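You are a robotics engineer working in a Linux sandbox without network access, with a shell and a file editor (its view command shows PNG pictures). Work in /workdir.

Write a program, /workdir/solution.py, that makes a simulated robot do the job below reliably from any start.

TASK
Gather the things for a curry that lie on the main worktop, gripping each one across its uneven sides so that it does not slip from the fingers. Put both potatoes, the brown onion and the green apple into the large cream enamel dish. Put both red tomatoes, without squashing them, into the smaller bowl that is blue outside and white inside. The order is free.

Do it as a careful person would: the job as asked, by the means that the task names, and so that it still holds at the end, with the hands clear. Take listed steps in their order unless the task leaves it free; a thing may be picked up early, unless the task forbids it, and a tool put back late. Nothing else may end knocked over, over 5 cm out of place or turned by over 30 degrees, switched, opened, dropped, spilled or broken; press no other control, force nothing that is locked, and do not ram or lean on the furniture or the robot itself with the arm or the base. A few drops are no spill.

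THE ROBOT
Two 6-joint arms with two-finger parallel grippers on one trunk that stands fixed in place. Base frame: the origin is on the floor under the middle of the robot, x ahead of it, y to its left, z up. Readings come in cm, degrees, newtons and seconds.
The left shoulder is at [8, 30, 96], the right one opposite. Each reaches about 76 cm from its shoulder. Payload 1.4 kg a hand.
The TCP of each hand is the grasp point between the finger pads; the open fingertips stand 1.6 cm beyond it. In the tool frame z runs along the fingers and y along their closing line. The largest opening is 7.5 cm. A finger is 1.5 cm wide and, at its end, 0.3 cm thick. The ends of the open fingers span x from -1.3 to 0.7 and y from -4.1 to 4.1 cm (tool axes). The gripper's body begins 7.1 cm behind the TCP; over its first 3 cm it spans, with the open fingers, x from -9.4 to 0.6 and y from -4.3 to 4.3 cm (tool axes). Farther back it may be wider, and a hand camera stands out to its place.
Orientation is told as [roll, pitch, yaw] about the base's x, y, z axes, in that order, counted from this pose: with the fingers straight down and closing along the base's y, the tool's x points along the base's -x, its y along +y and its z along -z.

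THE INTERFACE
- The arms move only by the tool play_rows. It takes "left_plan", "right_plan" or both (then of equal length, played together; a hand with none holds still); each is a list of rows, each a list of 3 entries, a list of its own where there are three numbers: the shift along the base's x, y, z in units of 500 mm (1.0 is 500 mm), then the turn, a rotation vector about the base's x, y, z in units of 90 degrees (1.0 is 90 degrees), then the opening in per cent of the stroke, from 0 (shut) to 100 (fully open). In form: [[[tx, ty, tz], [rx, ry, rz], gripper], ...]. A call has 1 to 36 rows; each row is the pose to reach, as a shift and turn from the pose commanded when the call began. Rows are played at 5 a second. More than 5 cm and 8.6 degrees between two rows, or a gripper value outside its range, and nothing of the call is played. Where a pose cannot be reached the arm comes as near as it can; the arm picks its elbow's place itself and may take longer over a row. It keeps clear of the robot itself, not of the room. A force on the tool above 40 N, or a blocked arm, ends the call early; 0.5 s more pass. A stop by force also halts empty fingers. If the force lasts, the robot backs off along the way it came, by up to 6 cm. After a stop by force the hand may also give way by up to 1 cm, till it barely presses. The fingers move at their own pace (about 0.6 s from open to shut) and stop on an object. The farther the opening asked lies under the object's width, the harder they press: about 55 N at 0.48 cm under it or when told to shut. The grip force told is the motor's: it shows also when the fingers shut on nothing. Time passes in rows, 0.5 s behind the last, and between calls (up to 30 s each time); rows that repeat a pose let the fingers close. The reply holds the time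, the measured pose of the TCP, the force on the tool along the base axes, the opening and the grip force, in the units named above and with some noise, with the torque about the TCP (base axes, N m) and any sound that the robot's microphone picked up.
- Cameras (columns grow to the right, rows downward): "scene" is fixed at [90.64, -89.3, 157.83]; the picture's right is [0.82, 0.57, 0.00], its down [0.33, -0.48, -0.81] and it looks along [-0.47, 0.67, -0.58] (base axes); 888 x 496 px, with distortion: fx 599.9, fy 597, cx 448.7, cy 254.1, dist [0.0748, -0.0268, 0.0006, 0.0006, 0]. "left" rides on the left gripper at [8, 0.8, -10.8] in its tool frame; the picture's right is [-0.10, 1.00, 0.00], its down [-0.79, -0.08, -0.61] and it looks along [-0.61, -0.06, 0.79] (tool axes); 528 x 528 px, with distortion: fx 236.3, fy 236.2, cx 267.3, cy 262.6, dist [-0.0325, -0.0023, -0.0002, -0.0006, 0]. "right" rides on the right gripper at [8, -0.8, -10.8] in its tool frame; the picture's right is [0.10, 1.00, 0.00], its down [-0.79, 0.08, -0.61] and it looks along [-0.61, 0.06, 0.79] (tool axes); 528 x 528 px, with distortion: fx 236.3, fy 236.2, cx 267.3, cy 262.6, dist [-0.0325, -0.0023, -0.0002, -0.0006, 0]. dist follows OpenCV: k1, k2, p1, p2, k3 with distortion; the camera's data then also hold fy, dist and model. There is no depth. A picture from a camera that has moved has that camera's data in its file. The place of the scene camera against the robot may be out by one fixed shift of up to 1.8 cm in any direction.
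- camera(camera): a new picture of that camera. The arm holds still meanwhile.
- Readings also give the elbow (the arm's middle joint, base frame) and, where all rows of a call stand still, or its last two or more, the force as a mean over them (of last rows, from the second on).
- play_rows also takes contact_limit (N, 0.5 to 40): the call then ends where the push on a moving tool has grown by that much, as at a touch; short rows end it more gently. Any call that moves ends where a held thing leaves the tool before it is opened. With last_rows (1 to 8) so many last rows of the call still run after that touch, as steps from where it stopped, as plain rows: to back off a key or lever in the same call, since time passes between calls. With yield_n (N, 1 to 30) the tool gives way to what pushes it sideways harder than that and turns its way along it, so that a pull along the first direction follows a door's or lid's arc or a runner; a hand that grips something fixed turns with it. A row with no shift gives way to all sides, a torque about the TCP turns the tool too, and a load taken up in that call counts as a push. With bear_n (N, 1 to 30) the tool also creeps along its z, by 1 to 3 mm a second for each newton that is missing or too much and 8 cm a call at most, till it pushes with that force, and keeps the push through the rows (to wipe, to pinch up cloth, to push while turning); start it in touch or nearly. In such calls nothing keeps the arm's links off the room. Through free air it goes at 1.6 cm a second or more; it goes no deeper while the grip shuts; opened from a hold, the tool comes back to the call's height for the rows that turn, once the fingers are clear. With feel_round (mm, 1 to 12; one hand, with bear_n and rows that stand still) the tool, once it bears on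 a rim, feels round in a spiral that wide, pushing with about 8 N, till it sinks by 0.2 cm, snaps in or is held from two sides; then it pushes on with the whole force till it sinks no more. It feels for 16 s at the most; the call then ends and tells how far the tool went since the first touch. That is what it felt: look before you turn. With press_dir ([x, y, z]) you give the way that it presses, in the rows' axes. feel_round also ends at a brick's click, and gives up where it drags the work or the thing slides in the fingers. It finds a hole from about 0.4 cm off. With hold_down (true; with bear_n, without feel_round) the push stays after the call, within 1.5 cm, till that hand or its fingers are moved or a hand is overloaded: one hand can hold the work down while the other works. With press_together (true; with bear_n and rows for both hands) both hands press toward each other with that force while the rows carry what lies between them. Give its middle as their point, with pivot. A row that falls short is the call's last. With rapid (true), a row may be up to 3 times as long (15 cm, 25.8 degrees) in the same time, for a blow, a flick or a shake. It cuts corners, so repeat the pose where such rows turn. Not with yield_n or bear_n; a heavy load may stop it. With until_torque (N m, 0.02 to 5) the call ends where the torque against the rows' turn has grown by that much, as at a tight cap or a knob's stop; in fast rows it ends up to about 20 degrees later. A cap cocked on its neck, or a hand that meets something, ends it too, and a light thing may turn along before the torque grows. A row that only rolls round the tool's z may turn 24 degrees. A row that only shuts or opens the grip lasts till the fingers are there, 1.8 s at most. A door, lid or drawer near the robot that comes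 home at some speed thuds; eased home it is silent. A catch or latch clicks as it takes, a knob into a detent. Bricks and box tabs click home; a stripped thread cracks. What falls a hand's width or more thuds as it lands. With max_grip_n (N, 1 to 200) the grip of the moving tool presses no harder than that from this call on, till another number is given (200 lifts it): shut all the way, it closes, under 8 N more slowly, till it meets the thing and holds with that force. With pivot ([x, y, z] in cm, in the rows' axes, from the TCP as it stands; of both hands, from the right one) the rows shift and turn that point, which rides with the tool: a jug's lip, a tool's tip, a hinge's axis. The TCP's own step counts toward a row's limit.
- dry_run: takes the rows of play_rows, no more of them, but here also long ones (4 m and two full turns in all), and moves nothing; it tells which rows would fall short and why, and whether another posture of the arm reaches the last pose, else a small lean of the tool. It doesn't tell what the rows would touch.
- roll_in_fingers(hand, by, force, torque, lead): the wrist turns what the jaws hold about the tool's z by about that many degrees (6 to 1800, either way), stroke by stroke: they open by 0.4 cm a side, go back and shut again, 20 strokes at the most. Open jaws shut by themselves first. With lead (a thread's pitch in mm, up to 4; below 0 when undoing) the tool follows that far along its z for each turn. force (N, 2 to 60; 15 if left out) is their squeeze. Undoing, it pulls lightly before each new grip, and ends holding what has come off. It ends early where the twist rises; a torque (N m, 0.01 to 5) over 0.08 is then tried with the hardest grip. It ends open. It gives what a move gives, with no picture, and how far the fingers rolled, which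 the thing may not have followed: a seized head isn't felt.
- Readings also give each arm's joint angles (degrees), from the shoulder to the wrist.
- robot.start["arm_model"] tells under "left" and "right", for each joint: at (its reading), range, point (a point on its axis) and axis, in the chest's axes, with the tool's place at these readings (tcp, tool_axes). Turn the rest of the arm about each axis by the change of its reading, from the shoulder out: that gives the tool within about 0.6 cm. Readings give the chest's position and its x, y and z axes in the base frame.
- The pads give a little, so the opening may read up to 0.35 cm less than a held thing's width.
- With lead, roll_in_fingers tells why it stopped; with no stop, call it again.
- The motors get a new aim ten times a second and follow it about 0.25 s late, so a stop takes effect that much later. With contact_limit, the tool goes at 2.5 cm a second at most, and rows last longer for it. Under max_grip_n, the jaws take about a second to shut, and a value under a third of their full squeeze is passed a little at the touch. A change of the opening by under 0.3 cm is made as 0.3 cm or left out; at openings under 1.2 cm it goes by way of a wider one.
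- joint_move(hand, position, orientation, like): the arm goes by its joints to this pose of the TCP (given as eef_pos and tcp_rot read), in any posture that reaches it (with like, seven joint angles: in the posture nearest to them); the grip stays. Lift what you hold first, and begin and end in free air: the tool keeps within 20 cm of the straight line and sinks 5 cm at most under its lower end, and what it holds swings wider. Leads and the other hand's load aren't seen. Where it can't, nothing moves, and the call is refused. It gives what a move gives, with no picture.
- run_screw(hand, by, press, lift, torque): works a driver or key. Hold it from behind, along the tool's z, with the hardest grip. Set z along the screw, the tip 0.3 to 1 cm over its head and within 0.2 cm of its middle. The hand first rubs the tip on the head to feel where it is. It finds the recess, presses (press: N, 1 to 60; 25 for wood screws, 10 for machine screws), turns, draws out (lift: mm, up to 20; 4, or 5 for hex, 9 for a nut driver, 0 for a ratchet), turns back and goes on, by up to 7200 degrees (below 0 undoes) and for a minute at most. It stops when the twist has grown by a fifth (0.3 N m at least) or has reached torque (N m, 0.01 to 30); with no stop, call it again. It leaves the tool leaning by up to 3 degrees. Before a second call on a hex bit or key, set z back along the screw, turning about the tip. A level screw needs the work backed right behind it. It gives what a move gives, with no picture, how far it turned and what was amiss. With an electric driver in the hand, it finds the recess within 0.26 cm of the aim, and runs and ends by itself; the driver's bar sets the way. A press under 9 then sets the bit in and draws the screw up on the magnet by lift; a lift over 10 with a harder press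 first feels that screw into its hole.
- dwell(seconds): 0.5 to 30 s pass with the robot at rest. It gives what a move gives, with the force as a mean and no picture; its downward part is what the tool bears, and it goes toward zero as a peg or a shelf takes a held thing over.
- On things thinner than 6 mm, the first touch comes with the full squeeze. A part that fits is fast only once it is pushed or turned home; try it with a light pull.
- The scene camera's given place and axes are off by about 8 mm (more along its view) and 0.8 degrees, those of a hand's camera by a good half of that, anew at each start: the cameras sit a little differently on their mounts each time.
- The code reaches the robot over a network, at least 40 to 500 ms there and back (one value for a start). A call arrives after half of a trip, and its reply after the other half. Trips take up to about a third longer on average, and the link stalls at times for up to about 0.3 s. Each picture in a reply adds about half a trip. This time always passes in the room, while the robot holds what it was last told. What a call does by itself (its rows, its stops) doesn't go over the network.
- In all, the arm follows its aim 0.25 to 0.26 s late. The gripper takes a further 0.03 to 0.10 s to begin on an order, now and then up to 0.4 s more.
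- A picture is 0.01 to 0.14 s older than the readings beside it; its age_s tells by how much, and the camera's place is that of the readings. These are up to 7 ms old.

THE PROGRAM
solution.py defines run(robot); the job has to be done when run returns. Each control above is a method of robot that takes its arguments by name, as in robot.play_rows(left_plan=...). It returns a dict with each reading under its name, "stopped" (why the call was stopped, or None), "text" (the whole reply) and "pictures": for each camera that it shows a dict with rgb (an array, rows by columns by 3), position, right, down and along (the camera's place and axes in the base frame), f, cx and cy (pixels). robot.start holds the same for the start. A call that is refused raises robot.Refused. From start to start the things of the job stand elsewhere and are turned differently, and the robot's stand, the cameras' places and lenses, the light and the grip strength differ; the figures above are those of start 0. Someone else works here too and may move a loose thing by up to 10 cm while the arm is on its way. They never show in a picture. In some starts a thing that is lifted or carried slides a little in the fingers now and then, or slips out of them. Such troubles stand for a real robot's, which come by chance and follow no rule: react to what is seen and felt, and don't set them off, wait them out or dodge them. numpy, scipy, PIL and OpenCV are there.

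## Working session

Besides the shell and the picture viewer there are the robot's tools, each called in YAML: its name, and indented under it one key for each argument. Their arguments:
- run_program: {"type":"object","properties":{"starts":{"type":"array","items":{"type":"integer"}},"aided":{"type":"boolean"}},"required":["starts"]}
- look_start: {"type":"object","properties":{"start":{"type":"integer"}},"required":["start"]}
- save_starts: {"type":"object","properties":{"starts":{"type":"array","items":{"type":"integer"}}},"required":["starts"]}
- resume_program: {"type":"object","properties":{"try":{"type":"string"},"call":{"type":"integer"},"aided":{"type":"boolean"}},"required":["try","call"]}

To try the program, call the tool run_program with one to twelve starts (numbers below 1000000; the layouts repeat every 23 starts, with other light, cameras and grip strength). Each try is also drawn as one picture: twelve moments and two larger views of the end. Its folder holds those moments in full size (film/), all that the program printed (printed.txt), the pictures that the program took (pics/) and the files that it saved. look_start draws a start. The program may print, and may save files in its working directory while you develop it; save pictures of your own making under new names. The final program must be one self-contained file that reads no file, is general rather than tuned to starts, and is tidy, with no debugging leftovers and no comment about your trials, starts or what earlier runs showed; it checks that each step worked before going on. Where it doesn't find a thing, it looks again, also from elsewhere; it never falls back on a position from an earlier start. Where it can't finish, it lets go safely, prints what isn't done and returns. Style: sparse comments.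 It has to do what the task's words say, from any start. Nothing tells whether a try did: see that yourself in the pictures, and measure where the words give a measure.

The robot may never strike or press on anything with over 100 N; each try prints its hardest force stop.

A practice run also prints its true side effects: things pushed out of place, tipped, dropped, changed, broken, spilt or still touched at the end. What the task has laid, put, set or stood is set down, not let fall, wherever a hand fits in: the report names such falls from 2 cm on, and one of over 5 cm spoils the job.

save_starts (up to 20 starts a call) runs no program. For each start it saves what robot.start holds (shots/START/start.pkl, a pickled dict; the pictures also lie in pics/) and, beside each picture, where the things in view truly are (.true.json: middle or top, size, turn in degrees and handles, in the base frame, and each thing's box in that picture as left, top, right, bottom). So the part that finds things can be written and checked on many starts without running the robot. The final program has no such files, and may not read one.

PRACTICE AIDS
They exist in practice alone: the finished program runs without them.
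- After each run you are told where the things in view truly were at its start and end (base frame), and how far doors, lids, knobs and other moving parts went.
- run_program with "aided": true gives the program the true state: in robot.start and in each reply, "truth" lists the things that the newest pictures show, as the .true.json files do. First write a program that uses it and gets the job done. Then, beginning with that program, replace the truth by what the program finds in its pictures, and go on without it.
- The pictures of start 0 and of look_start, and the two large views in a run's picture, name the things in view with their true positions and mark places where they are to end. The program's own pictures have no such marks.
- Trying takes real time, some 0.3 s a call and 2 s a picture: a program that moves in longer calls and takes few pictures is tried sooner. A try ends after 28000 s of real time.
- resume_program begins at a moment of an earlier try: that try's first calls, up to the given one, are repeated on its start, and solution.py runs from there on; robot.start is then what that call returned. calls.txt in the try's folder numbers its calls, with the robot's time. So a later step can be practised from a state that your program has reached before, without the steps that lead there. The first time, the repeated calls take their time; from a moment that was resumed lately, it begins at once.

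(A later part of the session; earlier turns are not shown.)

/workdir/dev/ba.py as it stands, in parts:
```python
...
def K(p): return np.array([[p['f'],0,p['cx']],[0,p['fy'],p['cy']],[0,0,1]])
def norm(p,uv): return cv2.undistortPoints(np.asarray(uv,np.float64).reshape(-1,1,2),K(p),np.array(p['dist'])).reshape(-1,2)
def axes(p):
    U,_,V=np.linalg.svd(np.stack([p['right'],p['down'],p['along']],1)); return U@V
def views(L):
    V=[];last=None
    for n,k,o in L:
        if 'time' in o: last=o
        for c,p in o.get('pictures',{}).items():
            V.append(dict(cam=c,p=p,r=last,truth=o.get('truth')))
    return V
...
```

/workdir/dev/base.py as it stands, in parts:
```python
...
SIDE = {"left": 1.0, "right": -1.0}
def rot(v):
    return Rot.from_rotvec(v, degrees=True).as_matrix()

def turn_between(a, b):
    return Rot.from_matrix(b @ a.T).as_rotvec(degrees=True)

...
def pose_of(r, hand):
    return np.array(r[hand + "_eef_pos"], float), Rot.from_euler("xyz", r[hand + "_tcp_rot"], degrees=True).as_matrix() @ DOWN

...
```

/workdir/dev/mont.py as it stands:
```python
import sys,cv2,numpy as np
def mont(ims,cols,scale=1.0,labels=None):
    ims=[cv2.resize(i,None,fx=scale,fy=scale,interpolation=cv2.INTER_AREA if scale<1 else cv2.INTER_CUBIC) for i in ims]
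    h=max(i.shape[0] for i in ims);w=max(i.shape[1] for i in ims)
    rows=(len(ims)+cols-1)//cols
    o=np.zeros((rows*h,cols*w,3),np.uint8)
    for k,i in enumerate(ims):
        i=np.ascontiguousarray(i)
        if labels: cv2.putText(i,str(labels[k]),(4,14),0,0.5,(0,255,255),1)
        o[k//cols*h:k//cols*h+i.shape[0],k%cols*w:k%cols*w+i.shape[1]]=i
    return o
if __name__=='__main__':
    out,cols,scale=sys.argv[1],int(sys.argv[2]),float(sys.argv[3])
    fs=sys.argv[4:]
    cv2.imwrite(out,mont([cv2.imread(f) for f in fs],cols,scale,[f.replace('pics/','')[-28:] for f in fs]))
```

run_program:
  starts: [3,4,12,22]
  aided: true

```text
start 3: the program ran to its end; ended at 55 s after 51 calls; force stops 0; side effects: none; picture: runs/004_start3/film.png
truly, at the start (base frame, cm): potato middle [50.3, -27.5, 91.8], turned -77.0 degrees; enamel dish middle [66.4, -16.0, 93.8], turned 90.0 degrees; onion middle [48.8, -11.5, 92.8], turned -14.0 degrees; potato middle [64.5, -46.1, 91.8], turned -14.0 degrees; apple middle [49.4, 1.6, 92.8], turned 169.0 degrees; tomato middle [51.8, 21.4, 92.4]; porridge bowl middle [64.5, 17.0, 92.9], turned 90.0 degrees; tomato middle [58.6, 31.7, 92.4]; worktop top drawer middle [74.7, 34.2, 78.8], slid to 0.0 (shut 0.0, open 54.0); orange half middle [78.5, 17.5, 93.0], turned 90.0 degrees; plastic board middle [78.5, 13.2, 90.6], turned 90.0 degrees; worktop third drawer middle [74.7, 34.2, 64.8], slid to 0.0 (shut 0.0, open 54.0); orange half middle [78.5, 9.0, 93.0], turned 90.0 degrees
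truly, at the end (base frame, cm): potato middle [50.3, -27.5, 91.8], turned -77.0 degrees; enamel dish middle [66.4, -16.0, 93.8], turned 90.0 degrees; onion middle [48.8, -11.5, 92.8], turned -14.0 degrees; potato middle [64.5, -46.1, 91.8], turned -14.0 degrees; apple middle [49.4, 1.6, 92.8], turned 169.0 degrees; tomato middle [51.8, 21.4, 92.4]; porridge bowl middle [64.5, 17.0, 92.9], turned 90.0 degrees; tomato middle [58.6, 31.7, 92.4]
truly, parts that move: worktop top drawer slides from 0 (shut) to 540 (open) mm: 0 at the start, 0 to 0 on the way, 0 at the end; worktop third drawer slides from 0 (shut) to 540 (open) mm: 0 at the start, 0 to 0 on the way, 0 at the end; sandwich press switch turns from -7 (shut) to 7 (open) degrees: -7 at the start, -7 to -7 on the way, -7 at the end; sandwich press plate turns from 0 (shut) to 100 (open) degrees: 0.1 at the start, 0.1 to 0.1 on the way, 0.1 at the end

start 4: the program ran to its end; ended at 54 s after 51 calls; force stops 0; side effects: none; picture: runs/004_start4/film.png
truly, at the start (base frame, cm): potato middle [50.1, -30.6, 91.8], turned 94.0 degrees; enamel dish middle [66.4, -21.0, 93.8], turned 90.0 degrees; onion middle [50.6, -20.5, 92.8], turned -179.0 degrees; potato middle [53.5, -43.3, 91.8], turned 107.0 degrees; apple middle [62.4, -4.6, 92.8], turned 98.0 degrees; tomato middle [50.5, 16.6, 92.4]; porridge bowl middle [64.5, 12.0, 92.9], turned 90.0 degrees; tomato middle [51.1, 32.9, 92.4]; plate cupboard right door middle [49.8, -55.5, 49.2], turned to 0.0 degrees (shut 0.0, open 100.0)
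truly, at the end (base frame, cm): potato middle [50.1, -30.6, 91.8], turned 94.0 degrees; enamel dish middle [66.4, -21.0, 93.8], turned 90.0 degrees; onion middle [50.6, -20.5, 92.8], turned -179.0 degrees; potato middle [53.5, -43.3, 91.8], turned 107.0 degrees; apple middle [62.4, -4.6, 92.8], turned 98.0 degrees; tomato middle [50.5, 16.6, 92.4]; porridge bowl middle [64.5, 12.0, 92.9], turned 90.0 degrees; tomato middle [51.1, 32.9, 92.4]
truly, parts that move: plate cupboard right door turns from 0 (shut) to 100 (open) degrees: 0 at the start, 0 to 0 on the way, 0 at the end; worktop top drawer slides from 0 (shut) to 540 (open) mm: 0 at the start, 0 to 0 on the way, 0 at the end; filter tap turns from 0 (shut) to 60 (open) degrees: -0 at the start, -0 to -0 on the way, -0 at the end; sandwich press switch turns from -7 (shut) to 7 (open) degrees: -7 at the start, -7 to -7 on the way, -7 at the end; sandwich press plate turns from 0 (shut) to 100 (open) degrees: 0.1 at the start, 0.1 to 0.1 on the way, 0.1 at the end

start 12: the program ran to its end; ended at 58 s after 51 calls; force stops 0; side effects: none; picture: runs/004_start12/film.png
truly, at the start (base frame, cm): potato middle [55.2, -28.1, 91.8], turned -164.0 degrees; enamel dish middle [71.4, -26.0, 93.8], turned 90.0 degrees; onion middle [52.3, -14.9, 92.8], turned 89.0 degrees; potato middle [58.1, -57.0, 91.8], turned -85.0 degrees; apple middle [64.6, -7.7, 92.8], turned 42.0 degrees; tomato middle [56.6, 9.0, 92.4]; porridge bowl middle [69.5, 7.0, 92.9], turned 90.0 degrees; tomato middle [65.6, 31.7, 92.4]; worktop top drawer middle [79.7, 24.2, 78.8], slid to 0.0 (shut 0.0, open 54.0); plate cupboard left door middle [54.8, -20.1, 49.2], turned to 0.0 degrees (shut 0.0, open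 100.0)
truly, at the end (base frame, cm): potato middle [55.2, -28.1, 91.8], turned -164.0 degrees; enamel dish middle [71.4, -26.0, 93.8], turned 90.0 degrees; onion middle [52.3, -14.9, 92.8], turned 89.0 degrees; potato middle [58.1, -57.0, 91.8], turned -85.0 degrees; apple middle [64.6, -7.7, 92.8], turned 42.0 degrees; tomato middle [56.6, 9.0, 92.4]; porridge bowl middle [69.5, 7.0, 92.9], turned 90.0 degrees; tomato middle [65.6, 31.7, 92.4]
truly, parts that move: worktop top drawer slides from 0 (shut) to 540 (open) mm: 0 at the start, 0 to 0 on the way, 0 at the end; plate cupboard left door turns from 0 (shut) to 100 (open) degrees: 0 at the start, 0 to 0 on the way, 0 at the end; sandwich press switch turns from -7 (shut) to 7 (open) degrees: -7 at the start, -7 to -7 on the way, -7 at the end; sandwich press plate turns from 0 (shut) to 100 (open) degrees: 0.1 at the start, 0.1 to 0.1 on the way, 0.1 at the end

start 22: the program ran to its end; ended at 56 s after 51 calls; force stops 0; side effects: none; picture: runs/004_start22/film.png
truly, at the start (base frame, cm): potato middle [53.4, -25.1, 91.8], turned 92.0 degrees; enamel dish middle [71.4, -21.0, 93.8], turned 90.0 degrees; onion middle [53.8, -14.2, 92.8], turned 127.0 degrees; potato middle [56.1, -49.0, 91.8], turned -178.0 degrees; apple middle [56.0, 1.7, 92.8], turned -152.0 degrees; tomato middle [53.6, 14.0, 92.4]; porridge bowl middle [69.5, 12.0, 92.9], turned 90.0 degrees; tomato middle [57.5, 30.9, 92.4]; worktop top drawer middle [79.7, 29.2, 78.8], slid to 0.0 (shut 0.0, open 54.0); plate cupboard left door middle [54.8, -15.1, 49.2], turned to 0.0 degrees (shut 0.0, open 100.0)
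truly, at the end (base frame, cm): potato middle [53.4, -25.1, 91.8], turned 92.0 degrees; enamel dish middle [71.4, -21.0, 93.8], turned 90.0 degrees; onion middle [53.8, -14.2, 92.8], turned 127.0 degrees; potato middle [56.1, -49.0, 91.8], turned -178.0 degrees; apple middle [56.0, 1.7, 92.8], turned -152.0 degrees; tomato middle [53.6, 14.0, 92.4]; porridge bowl middle [69.5, 12.0, 92.9], turned 90.0 degrees; tomato middle [57.5, 30.9, 92.4]
truly, parts that move: worktop top drawer slides from 0 (shut) to 540 (open) mm: 0 at the start, 0 to 0 on the way, 0 at the end; plate cupboard left door turns from 0 (shut) to 100 (open) degrees: 0 at the start, 0 to 0 on the way, 0 at the end; filter tap turns from 0 (shut) to 60 (open) degrees: -0 at the start, -0 to -0 on the way, -0 at the end; sandwich press switch turns from -7 (shut) to 7 (open) degrees: -7 at the start, -7 to -7 on the way, -7 at the end; sandwich press plate turns from 0 (shut) to 100 (open) degrees: 0.1 at the start, 0.1 to 0.1 on the way, 0.1 at the end
```

```bash
cd /workdir; cat >> dev/ba.py <<'E'
def proj(p,X):
    c=(np.asarray(X,float)-p['position'])@axes(p)
    return cv2.projectPoints(c.reshape(-1,1,3),np.zeros(3),np.zeros(3),K(p),p['dist'])[0].reshape(-1,2)
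E
python3 - <<'E'
import sys,pickle,json; sys.path.insert(0,'dev')
from ba import *
col={'potato':(0,200,200),'onion':(0,80,200),'apple':(0,200,0),'tomato':(0,0,255),'orange half':(255,0,255),'slice of bread':(255,255,255),'enamel dish':(200,200,0),'porridge bowl':(255,0,0)}
o=np.zeros((700,900,3),np.uint8)
def P(a,b): return int(200+a*250),int(600-b*250)
for t in np.arange(-0.5,3,0.5): cv2.line(o,P(t,-1),P(t,3),(60,60,60));cv2.line(o,P(-1,t),P(3,t),(60,60,60))
S={}
for i in range(40):
    if i in(10,33): continue
    s=pickle.load(open(f'shots/{i}/start.pkl','rb'));p=s['pictures']['scene']
    T=json.load(open(f'shots/{i}/pics/000_scene.true.json'))['things']
    l=np.log(cv2.GaussianBlur(p['rgb'].astype(np.float32),(0,0),0.8)+4); ab=np.stack([l[...,0]-l[...,1],l[...,1]-l[...,2]],-1)
    g=np.array([[x,y,90] for x in range(52,68) for y in range(-50,45)]);uv=proj(p,g).round().astype(int);uv=uv[(uv>=0).all(1)&(uv<[888,496]).all(1)]
    ref=np.median(ab[uv[:,1],uv[:,0]],0); S.setdefault('ref',[]).append(ref)
    for t in T:
        if t['name'] in col and 'box' in t:
            b=t['box'];u,v=(b[0]+b[2])//2,(b[1]+b[3])//2;r=max(1,min(b[2]-b[0],b[3]-b[1])//4)
            x=(ab[v-r:v+r,u-r:u+r].reshape(-1,2)-ref)
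            if len(x)==0: continue
            S.setdefault(t['name'],[]).append(np.median(x,0))
            for a_,b_ in x[::7]: cv2.circle(o,P(a_,b_),0,col[t['name']])
for k,v in S.items(): print(k,np.round(np.percentile(v,[0,10,50,90,100],axis=0).T,2).tolist())
cv2.imwrite('pics/m8.png',o)
E
python3 dev/mont.py pics/m5.png 6 0.6 $(for s in 3 22; do ls runs/004_start$s/pics/*_right.png | sed -n '3p;5,9p';  ls runs/004_start$s/pics/*_left.png | sed -n '3p;5,9p'; done)
```

```text
ref [[-0.06, -0.01, 0.04, 0.06, 0.12], [0.03, 0.09, 0.12, 0.15, 0.19]]
potato [[0.14, 0.19, 0.2, 0.21, 0.22], [0.19, 0.3, 0.32, 0.35, 0.36]]
enamel dish [[-0.04, -0.01, -0.0, 0.01, 0.01], [-0.1, -0.05, -0.03, -0.01, -0.01]]
onion [[0.37, 0.38, 0.38, 0.4, 0.41], [0.39, 0.43, 0.46, 0.48, 0.49]]
apple [[-0.21, -0.19, -0.17, -0.15, -0.14], [0.7, 0.75, 0.8, 0.86, 0.89]]
tomato [[0.83, 0.95, 1.01, 1.09, 1.17], [0.1, 0.15, 0.24, 0.33, 0.42]]
porridge bowl [[-0.04, -0.02, -0.01, -0.0, -0.0], [-0.08, -0.07, -0.05, -0.04, -0.03]]
orange half [[0.44, 0.45, 0.49, 0.52, 0.54], [0.69, 0.72, 0.82, 0.9, 0.98]]
slice of bread [[0.04, 0.04, 0.05, 0.05, 0.05], [0.08, 0.08, 0.09, 0.1, 0.1]]
```

View /workdir/pics/m8.png

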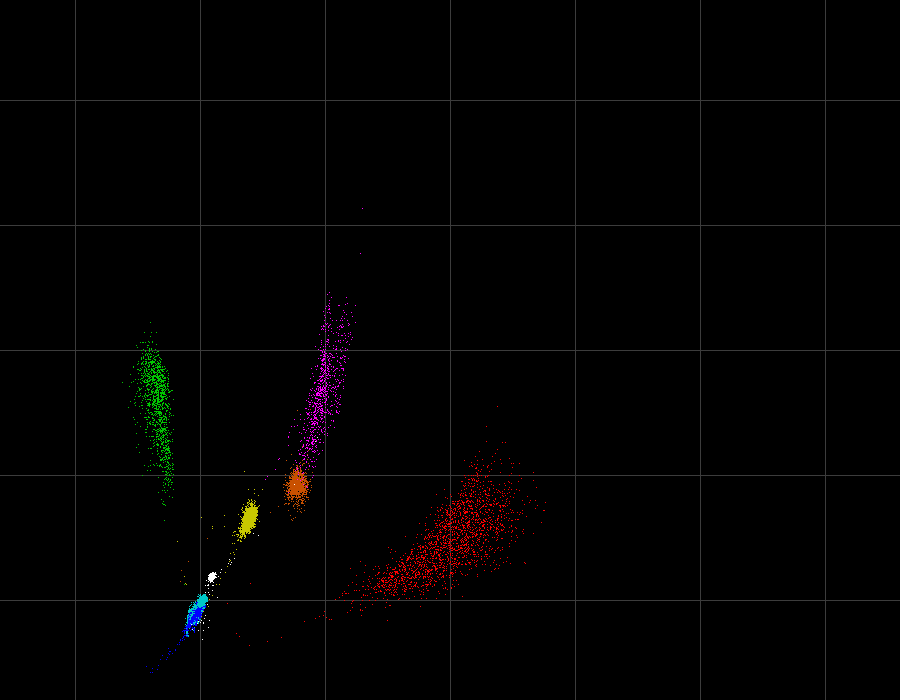

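View /workdir/pics/m5.png

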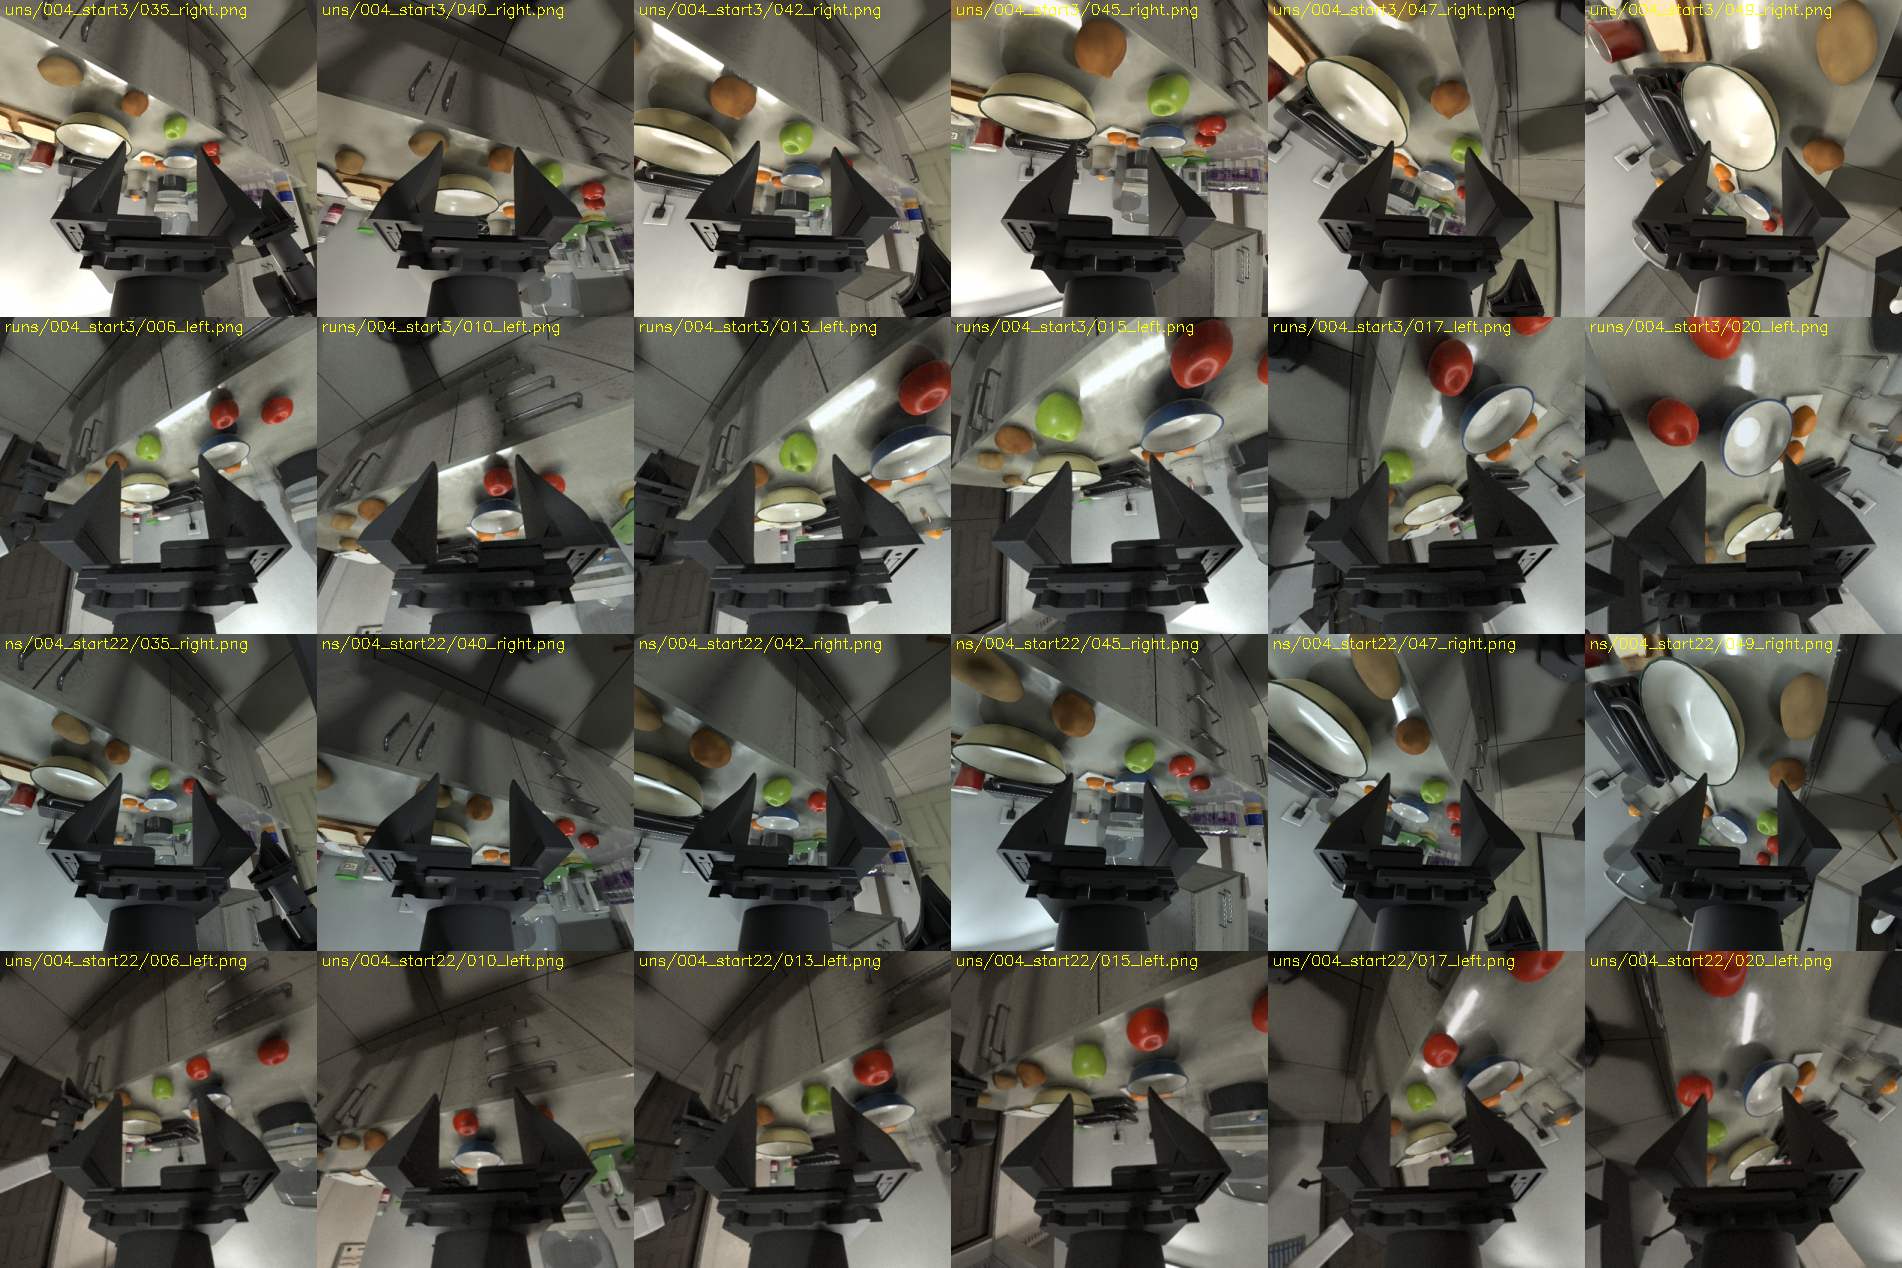

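```bash
cd /workdir; cat > dev/fing.py <<'E'
import sys,pickle,glob; sys.path.insert(0,'dev')
from ba import *
from mont import mont
from scipy.ndimage import map_coordinates
np.set_printoptions(suppress=True,precision=2,linewidth=160)
D=[]
for d in ['runs/003_start0']+sorted(glob.glob('runs/004_*')):
    V=views(pickle.load(open(d+'/log.pkl','rb')))
    for h in ['right','left']:
        vs=[v for v in V if v['cam']==h]
        Cs=[];ts=[]
        for v in vs:
            p,R=pose_of(v['r'],h);Cs.append(R.T@axes(v['p']));ts.append(R.T@(v['p']['position']-p))
        if d.endswith('t0'): print(np.array(ts)[:12].T, [round(np.linalg.norm(turn_between(Cs[0],c)),2) for c in Cs])
        g=lambda v: np.log(v['p']['rgb'].astype(np.float32).max(2)+12)
        ims=[(7.5,np.mean([g(v) for v in vs if v['r'][h+'_width']>7.4],0))]+[(v['r'][h+'_width'],g(v)) for v in vs if v['r'][h+'_width']<7.4]
        D.append(dict(h=h,C=Cs[0],t=np.array([8,0.8*SIDE[h],-10.8]),ims=ims,p={k:x for k,x in vs[0]['p'].items() if k!='rgb'},d=d))
def pj(d,m,X):
    c=(X-d['t']-m[:3])@(rot(m[3:])@d['C'])
    return cv2.projectPoints(c.reshape(-1,1,3),np.zeros(3),np.zeros(3),K(d['p']),d['p']['dist'])[0].reshape(-1,2)
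d=D[0]
def ray(uv): return d['C']@np.r_[norm(d['p'],[uv])[0],1]
def tri(a,b):
    ra,rb=ray(a),ray(b); 
    A=np.stack([ra*[1,-1,1],-rb],1); s=np.linalg.lstsq(A,d['t']-d['t']*[1,-1,1],rcond=None)[0]; return d['t']+rb*s[1]
def atx(uv,x): r=ray(uv); return d['t']+r*(x-d['t'][0])/r[0]
def aty(uv,y): r=ray(uv); return d['t']+r*(y-d['t'][1])/r[1]
X=np.array([aty((329,350),3.9),aty((329.7,253),3.75),atx((334,240.3),.7),atx((338.3,239.7),.7),atx((357,266.3),.6),atx((434.7,341.3),.6),atx((446.3,361.3),.6),aty((400,402),6.3)])
X[:,1]-=3.75; print(X)
E=np.array([atx((77,357),.6),atx((73.7,361.7),.6),aty((115,409),-6.3),atx((200,352),.6),atx((255,356),.6)]); E[:,1]+=3.75
X=np.r_[X,E]
def segs(X,w,h):
    B=X[:8]+[0,w/2,0];A=np.r_[(X[:6]+[0,w/2,0])*[1,-1,1],X[9:11]-[0,w/2,0]]; R=X[11:13]-[0,w/2,0]
    S=[(B[i],B[i+1],1,n) for i,n in enumerate([10,3,1,5,10,3,5]) if not(w<7 and i==6) and not (w<2 and i<2)]+[(A[i],A[i+1],-1,n) for i,n in enumerate([10,3,1,5,10,4,5]) if not (w<2 and i<2) and not(w<7 and i==6)]
    if w>7: S.append((R[0],R[1],1,5))
    m=np.array([1,-SIDE[h],1])
    P=[];Q=[]
    for a,b,s,n in S:
        for f in (np.arange(n)+.5)/n: P.append((a+(b-a)*f)*m);Q.append((a+(b-a)*(f+.01*s*m[1]))*m)
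    return np.array(P),np.array(Q)
def nrm(d,m,P,Q):
    a=pj(d,m,P);t=pj(d,m,Q)-a;t/=np.linalg.norm(t,axis=1)[:,None];return a,np.c_[t[:,1],-t[:,0]]
def samp(im,p): return map_coordinates(im,[p[...,1],p[...,0]],order=1,mode='nearest')
M=np.zeros((len(D),6))
for k,d in enumerate(D):
    P,Q=segs(X,7.5,d['h']);im=cv2.GaussianBlur(d['ims'][0][1],(0,0),2);best=-9
    for t in itertools.product(np.arange(-1.4,1.5,.2),repeat=3):
        m=np.r_[t,0,0,0];a,n=nrm(d,m,P,Q);s=np.minimum(samp(im,a+3*n)-samp(im,a-3*n),.6).mean()
        if s>best:best=s;M[k]=m
X0=X.copy()
for it,rng in enumerate([8,6,4,3,2]):
    O=[]
    for k,d in enumerate(D):
        for w,im in d['ims']:
            a,n=nrm(d,M[k],*segs(X,w,d['h']));s=np.arange(-rng,rng+.01,.1)
            pts=a[:,None]+s[None,:,None]*n[:,None];e=np.exp(im);g=samp(e,pts+n[:,None])-samp(e,pts-n[:,None])
            j=g.argmax(1);O.append((k,w,pts[np.arange(len(a)),j],n,(g.max(1)>12)*(1 if w>7 else .6)))
    def res(z):
        Xz=z[:X.size].reshape(-1,3);Mz=z[X.size:].reshape(-1,6)
        r=[((pj(D[k],Mz[k],segs(Xz,w,D[k]['h'])[0])-q)*n).sum(1)*ok for k,w,q,n,ok in O]
        return np.r_[np.concatenate(r),(Mz/[.5,.5,.5,1,1,1]).ravel()*.4,(Xz-X0).ravel()*.2,(Xz[2,[0,2]]-[.7,1.6])*10,Mz[:,3:].mean(0)*3]
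    s=least_squares(res,np.r_[X.ravel(),M.ravel()],loss='soft_l1',f_scale=.5,max_nfev=8);X=s.x[:X.size].reshape(-1,3);M=s.x[X.size:].reshape(-1,6)
    print(it,np.sqrt((s.fun**2).mean()),np.median(abs(s.fun)))
print(X);print(M)
E
time python3 dev/fing.py
```

```text
[[  7.94   7.96   7.96   7.97   7.94   7.98   7.93   7.96   7.98   7.94   7.96   7.98]
 [ -0.74  -0.74  -0.72  -0.76  -0.77  -0.76  -0.76  -0.76  -0.76  -0.77  -0.74  -0.75]
 [-10.89 -10.87 -10.88 -10.9  -10.87 -10.86 -10.9  -10.9  -10.87 -10.89 -10.91 -10.89]] [np.float64(0.0), np.float64(0.06), np.float64(0.03), np.float64(0.06), np.float64(0.1), np.float64(0.02), np.float64(0.1), np.float64(0.06), np.float64(0.05), np.float64(0.06), np.float64(0.06), np.float64(0.05), np.float64(0.06), np.float64(0.07), np.float64(0.06), np.float64(0.03)]
[[  8.04   8.06   8.04   8.06   8.06   8.04   8.04   8.04   8.07   8.02   8.05   8.05]
 [  0.84   0.91   0.87   0.85   0.88   0.82   0.86   0.88   0.85   0.88   0.86   0.85]
 [-10.69 -10.7  -10.66 -10.7  -10.68 -10.67 -10.69 -10.69 -10.71 -10.68 -10.69 -10.69]] [np.float64(0.0), np.float64(0.0), np.float64(0.06), np.float64(0.07), np.float64(0.05), np.float64(0.08), np.float64(0.06), np.float64(0.04), np.float64(0.06), np.float64(0.08), np.float64(0.09), np.float64(0.08), np.float64(0.06), np.float64(0.06), np.float64(0.07), np.float64(0.07)]
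[[-3.77  0.15 -3.26]
 [ 0.16  0.    0.79]
 [ 0.7   0.26  1.41]
 [ 0.7   0.56  1.53]
 [ 0.6   1.03 -0.92]
 [ 0.6   2.86 -5.47]
 [ 0.6   2.83 -6.33]
 [-2.75  2.55 -6.41]]
0 1.248668628673156 0.2323626271467391
1 0.8130086440574026 0.17419054933300215
2 0.6036969019584643 0.15280157078451323
3 0.4499235028230995 0.14327832118895012
4 0.3557196105463383 0.13166958250588662
[[-4.38  0.18 -2.78]
 [-0.56 -0.03  1.41]
 [ 0.7   0.03  1.59]
 [ 0.65  0.23  1.74]
 [ 0.64  0.75 -1.14]
 [ 0.65  2.39 -5.05]
 [ 0.64  2.57 -6.13]
 [-2.75  2.53 -6.15]
 [ 0.6  -2.4  -6.87]
 [ 0.38 -2.54 -6.86]
 [-2.41 -1.99 -7.18]
 [ 0.84  1.42 -6.44]
 [ 0.64  3.21 -6.33]]
[[-0.2  -0.13  0.27  0.42 -0.27 -0.32]
 [-0.82 -0.35  1.06 -0.06 -0.26  0.09]
 [ 0.59 -0.49 -0.21 -0.82 -0.26  0.  ]
 [-0.16 -0.1   0.55  0.05  0.61  0.03]
 [ 0.2   0.03 -0.04 -0.59 -0.03 -0.42]
 [-0.38  0.14  0.51  0.04 -0.55 -0.09]
 [ 0.14 -0.26  0.13 -0.32  0.35 -0.05]
 [-0.7   0.1   1.06 -0.14  0.14 -0.22]
 [ 0.74  0.16 -0.82 -0.    0.06  0.08]
 [ 0.83 -0.02  0.38 -0.13  0.38 -0.24]]
real	1m7.774s
user	1m10.639s
sys	0m0.224s
```

```bash
cd /workdir; python3 - <<'E'
import sys,pickle,json,glob; sys.path.insert(0,'dev')
from ba import *
from mont import mont
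col={'potato':(0,200,200),'onion':(0,80,200),'apple':(0,200,0),'tomato':(0,0,255)}
ims=[]
for d in ['runs/003_start0']+sorted(glob.glob('runs/004_*')):
    V=views(pickle.load(open(d+'/log.pkl','rb')))
    for h in SIDE:
        refs=[];S={k:[] for k in col}
        for k,v in enumerate([v for v in V[3:] if v['cam']==h][:10]):
            p=v['p']
            l=np.log(cv2.GaussianBlur(p['rgb'].astype(np.float32),(0,0),1.0)+4); ab=np.stack([l[...,0]-l[...,1],l[...,1]-l[...,2]],-1)
            g=np.array([[x,y,90] for x in range(52,68) for y in range(-50,45)]);c=(g-p['position'])@axes(p);g=g[c[:,2]>.7*np.hypot(c[:,0],c[:,1])];uv=proj(p,g).round().astype(int);uv=uv[(uv>=0).all(1)&(uv<[528,260]).all(1)]
            x=ab[uv[:,1],uv[:,0]];x=x[np.linalg.norm(x-[.03,.11],axis=1)<.2]
            ref=np.median(x,0); refs.append(ref)
            a,b=(ab-refs[0]).transpose(2,0,1);hue=np.degrees(np.arctan2(b,a))
            M=dict(tomato=(a>.45)&(hue<31)&(hue>-10),apple=(b>.35)&(a<-.1*b),potato=(hue>42)&(hue<72)&(a>.1)&(a<.29),onion=(hue>35)&(hue<58)&(a>=.29)&(a<.52))
            o=p['rgb'][...,::-1].copy()
            for n,m in M.items():
                m=cv2.morphologyEx(m.astype(np.uint8),cv2.MORPH_OPEN,np.ones((4,4)))
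                cv2.drawContours(o,cv2.findContours(m,cv2.RETR_LIST,cv2.CHAIN_APPROX_NONE)[0],-1,dict(potato=(255,0,0),onion=(255,255,0),apple=(255,0,255),tomato=(0,255,0))[n])
                S[n].append((ab-refs[0])[cv2.erode(m,np.ones((9,9)))>0])
            if k==4: ims.append(o[:330])
        print(d,h,np.mean(refs,0).round(3),np.std(refs,0).round(3),{n:np.median(np.concatenate(s),0).astype(float).round(2).tolist() for n,s in S.items()})
cv2.imwrite('pics/m8.png',mont(ims[:9],3,1.1))
E
```

```text
runs/003_start0 left [-0.015  0.106] [0.002 0.005] {'potato': [0.2, 0.33], 'onion': [0.39, 0.45], 'apple': [-0.18, 0.88], 'tomato': [1.05, 0.25]}
runs/003_start0 right [0.023 0.11 ] [0.001 0.011] {'potato': [0.19, 0.31], 'onion': [0.38, 0.46], 'apple': [-0.19, 0.85], 'tomato': [0.95, 0.18]}
runs/004_start12 left [0.036 0.066] [0.003 0.004] {'potato': [0.19, 0.32], 'onion': [0.39, 0.46], 'apple': [-0.21, 0.82], 'tomato': [1.01, 0.29]}
runs/004_start12 right [0.033 0.09 ] [0.002 0.006] {'potato': [0.19, 0.32], 'onion': [0.4, 0.46], 'apple': [-0.2, 0.84], 'tomato': [1.0, 0.19]}
runs/004_start22 left [0.028 0.119] [0.005 0.007] {'potato': [0.2, 0.33], 'onion': [0.38, 0.47], 'apple': [-0.17, 0.93], 'tomato': [1.04, 0.3]}
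runs/004_start22 right [-0.052  0.078] [0.006 0.008] {'potato': [0.19, 0.31], 'onion': [0.39, 0.45], 'apple': [-0.17, 0.87], 'tomato': [1.03, 0.17]}
runs/004_start3 left [-0.012  0.097] [0.002 0.008] {'potato': [0.2, 0.34], 'onion': [0.39, 0.43], 'apple': [-0.17, 0.87], 'tomato': [1.01, 0.25]}
runs/004_start3 right [0.034 0.136] [0.003 0.005] {'potato': [0.19, 0.31], 'onion': [0.37, 0.44], 'apple': [-0.18, 0.86], 'tomato': [0.93, 0.22]}
runs/004_start4 left [-0.006  0.088] [0.002 0.009] {'potato': [0.2, 0.31], 'onion': [0.39, 0.47], 'apple': [-0.17, 0.82], 'tomato': [1.05, 0.27]}
runs/004_start4 right [0.004 0.107] [0.005 0.006] {'potato': [0.19, 0.3], 'onion': [0.38, 0.45], 'apple': [-0.21, 0.83], 'tomato': [0.96, 0.19]}
```

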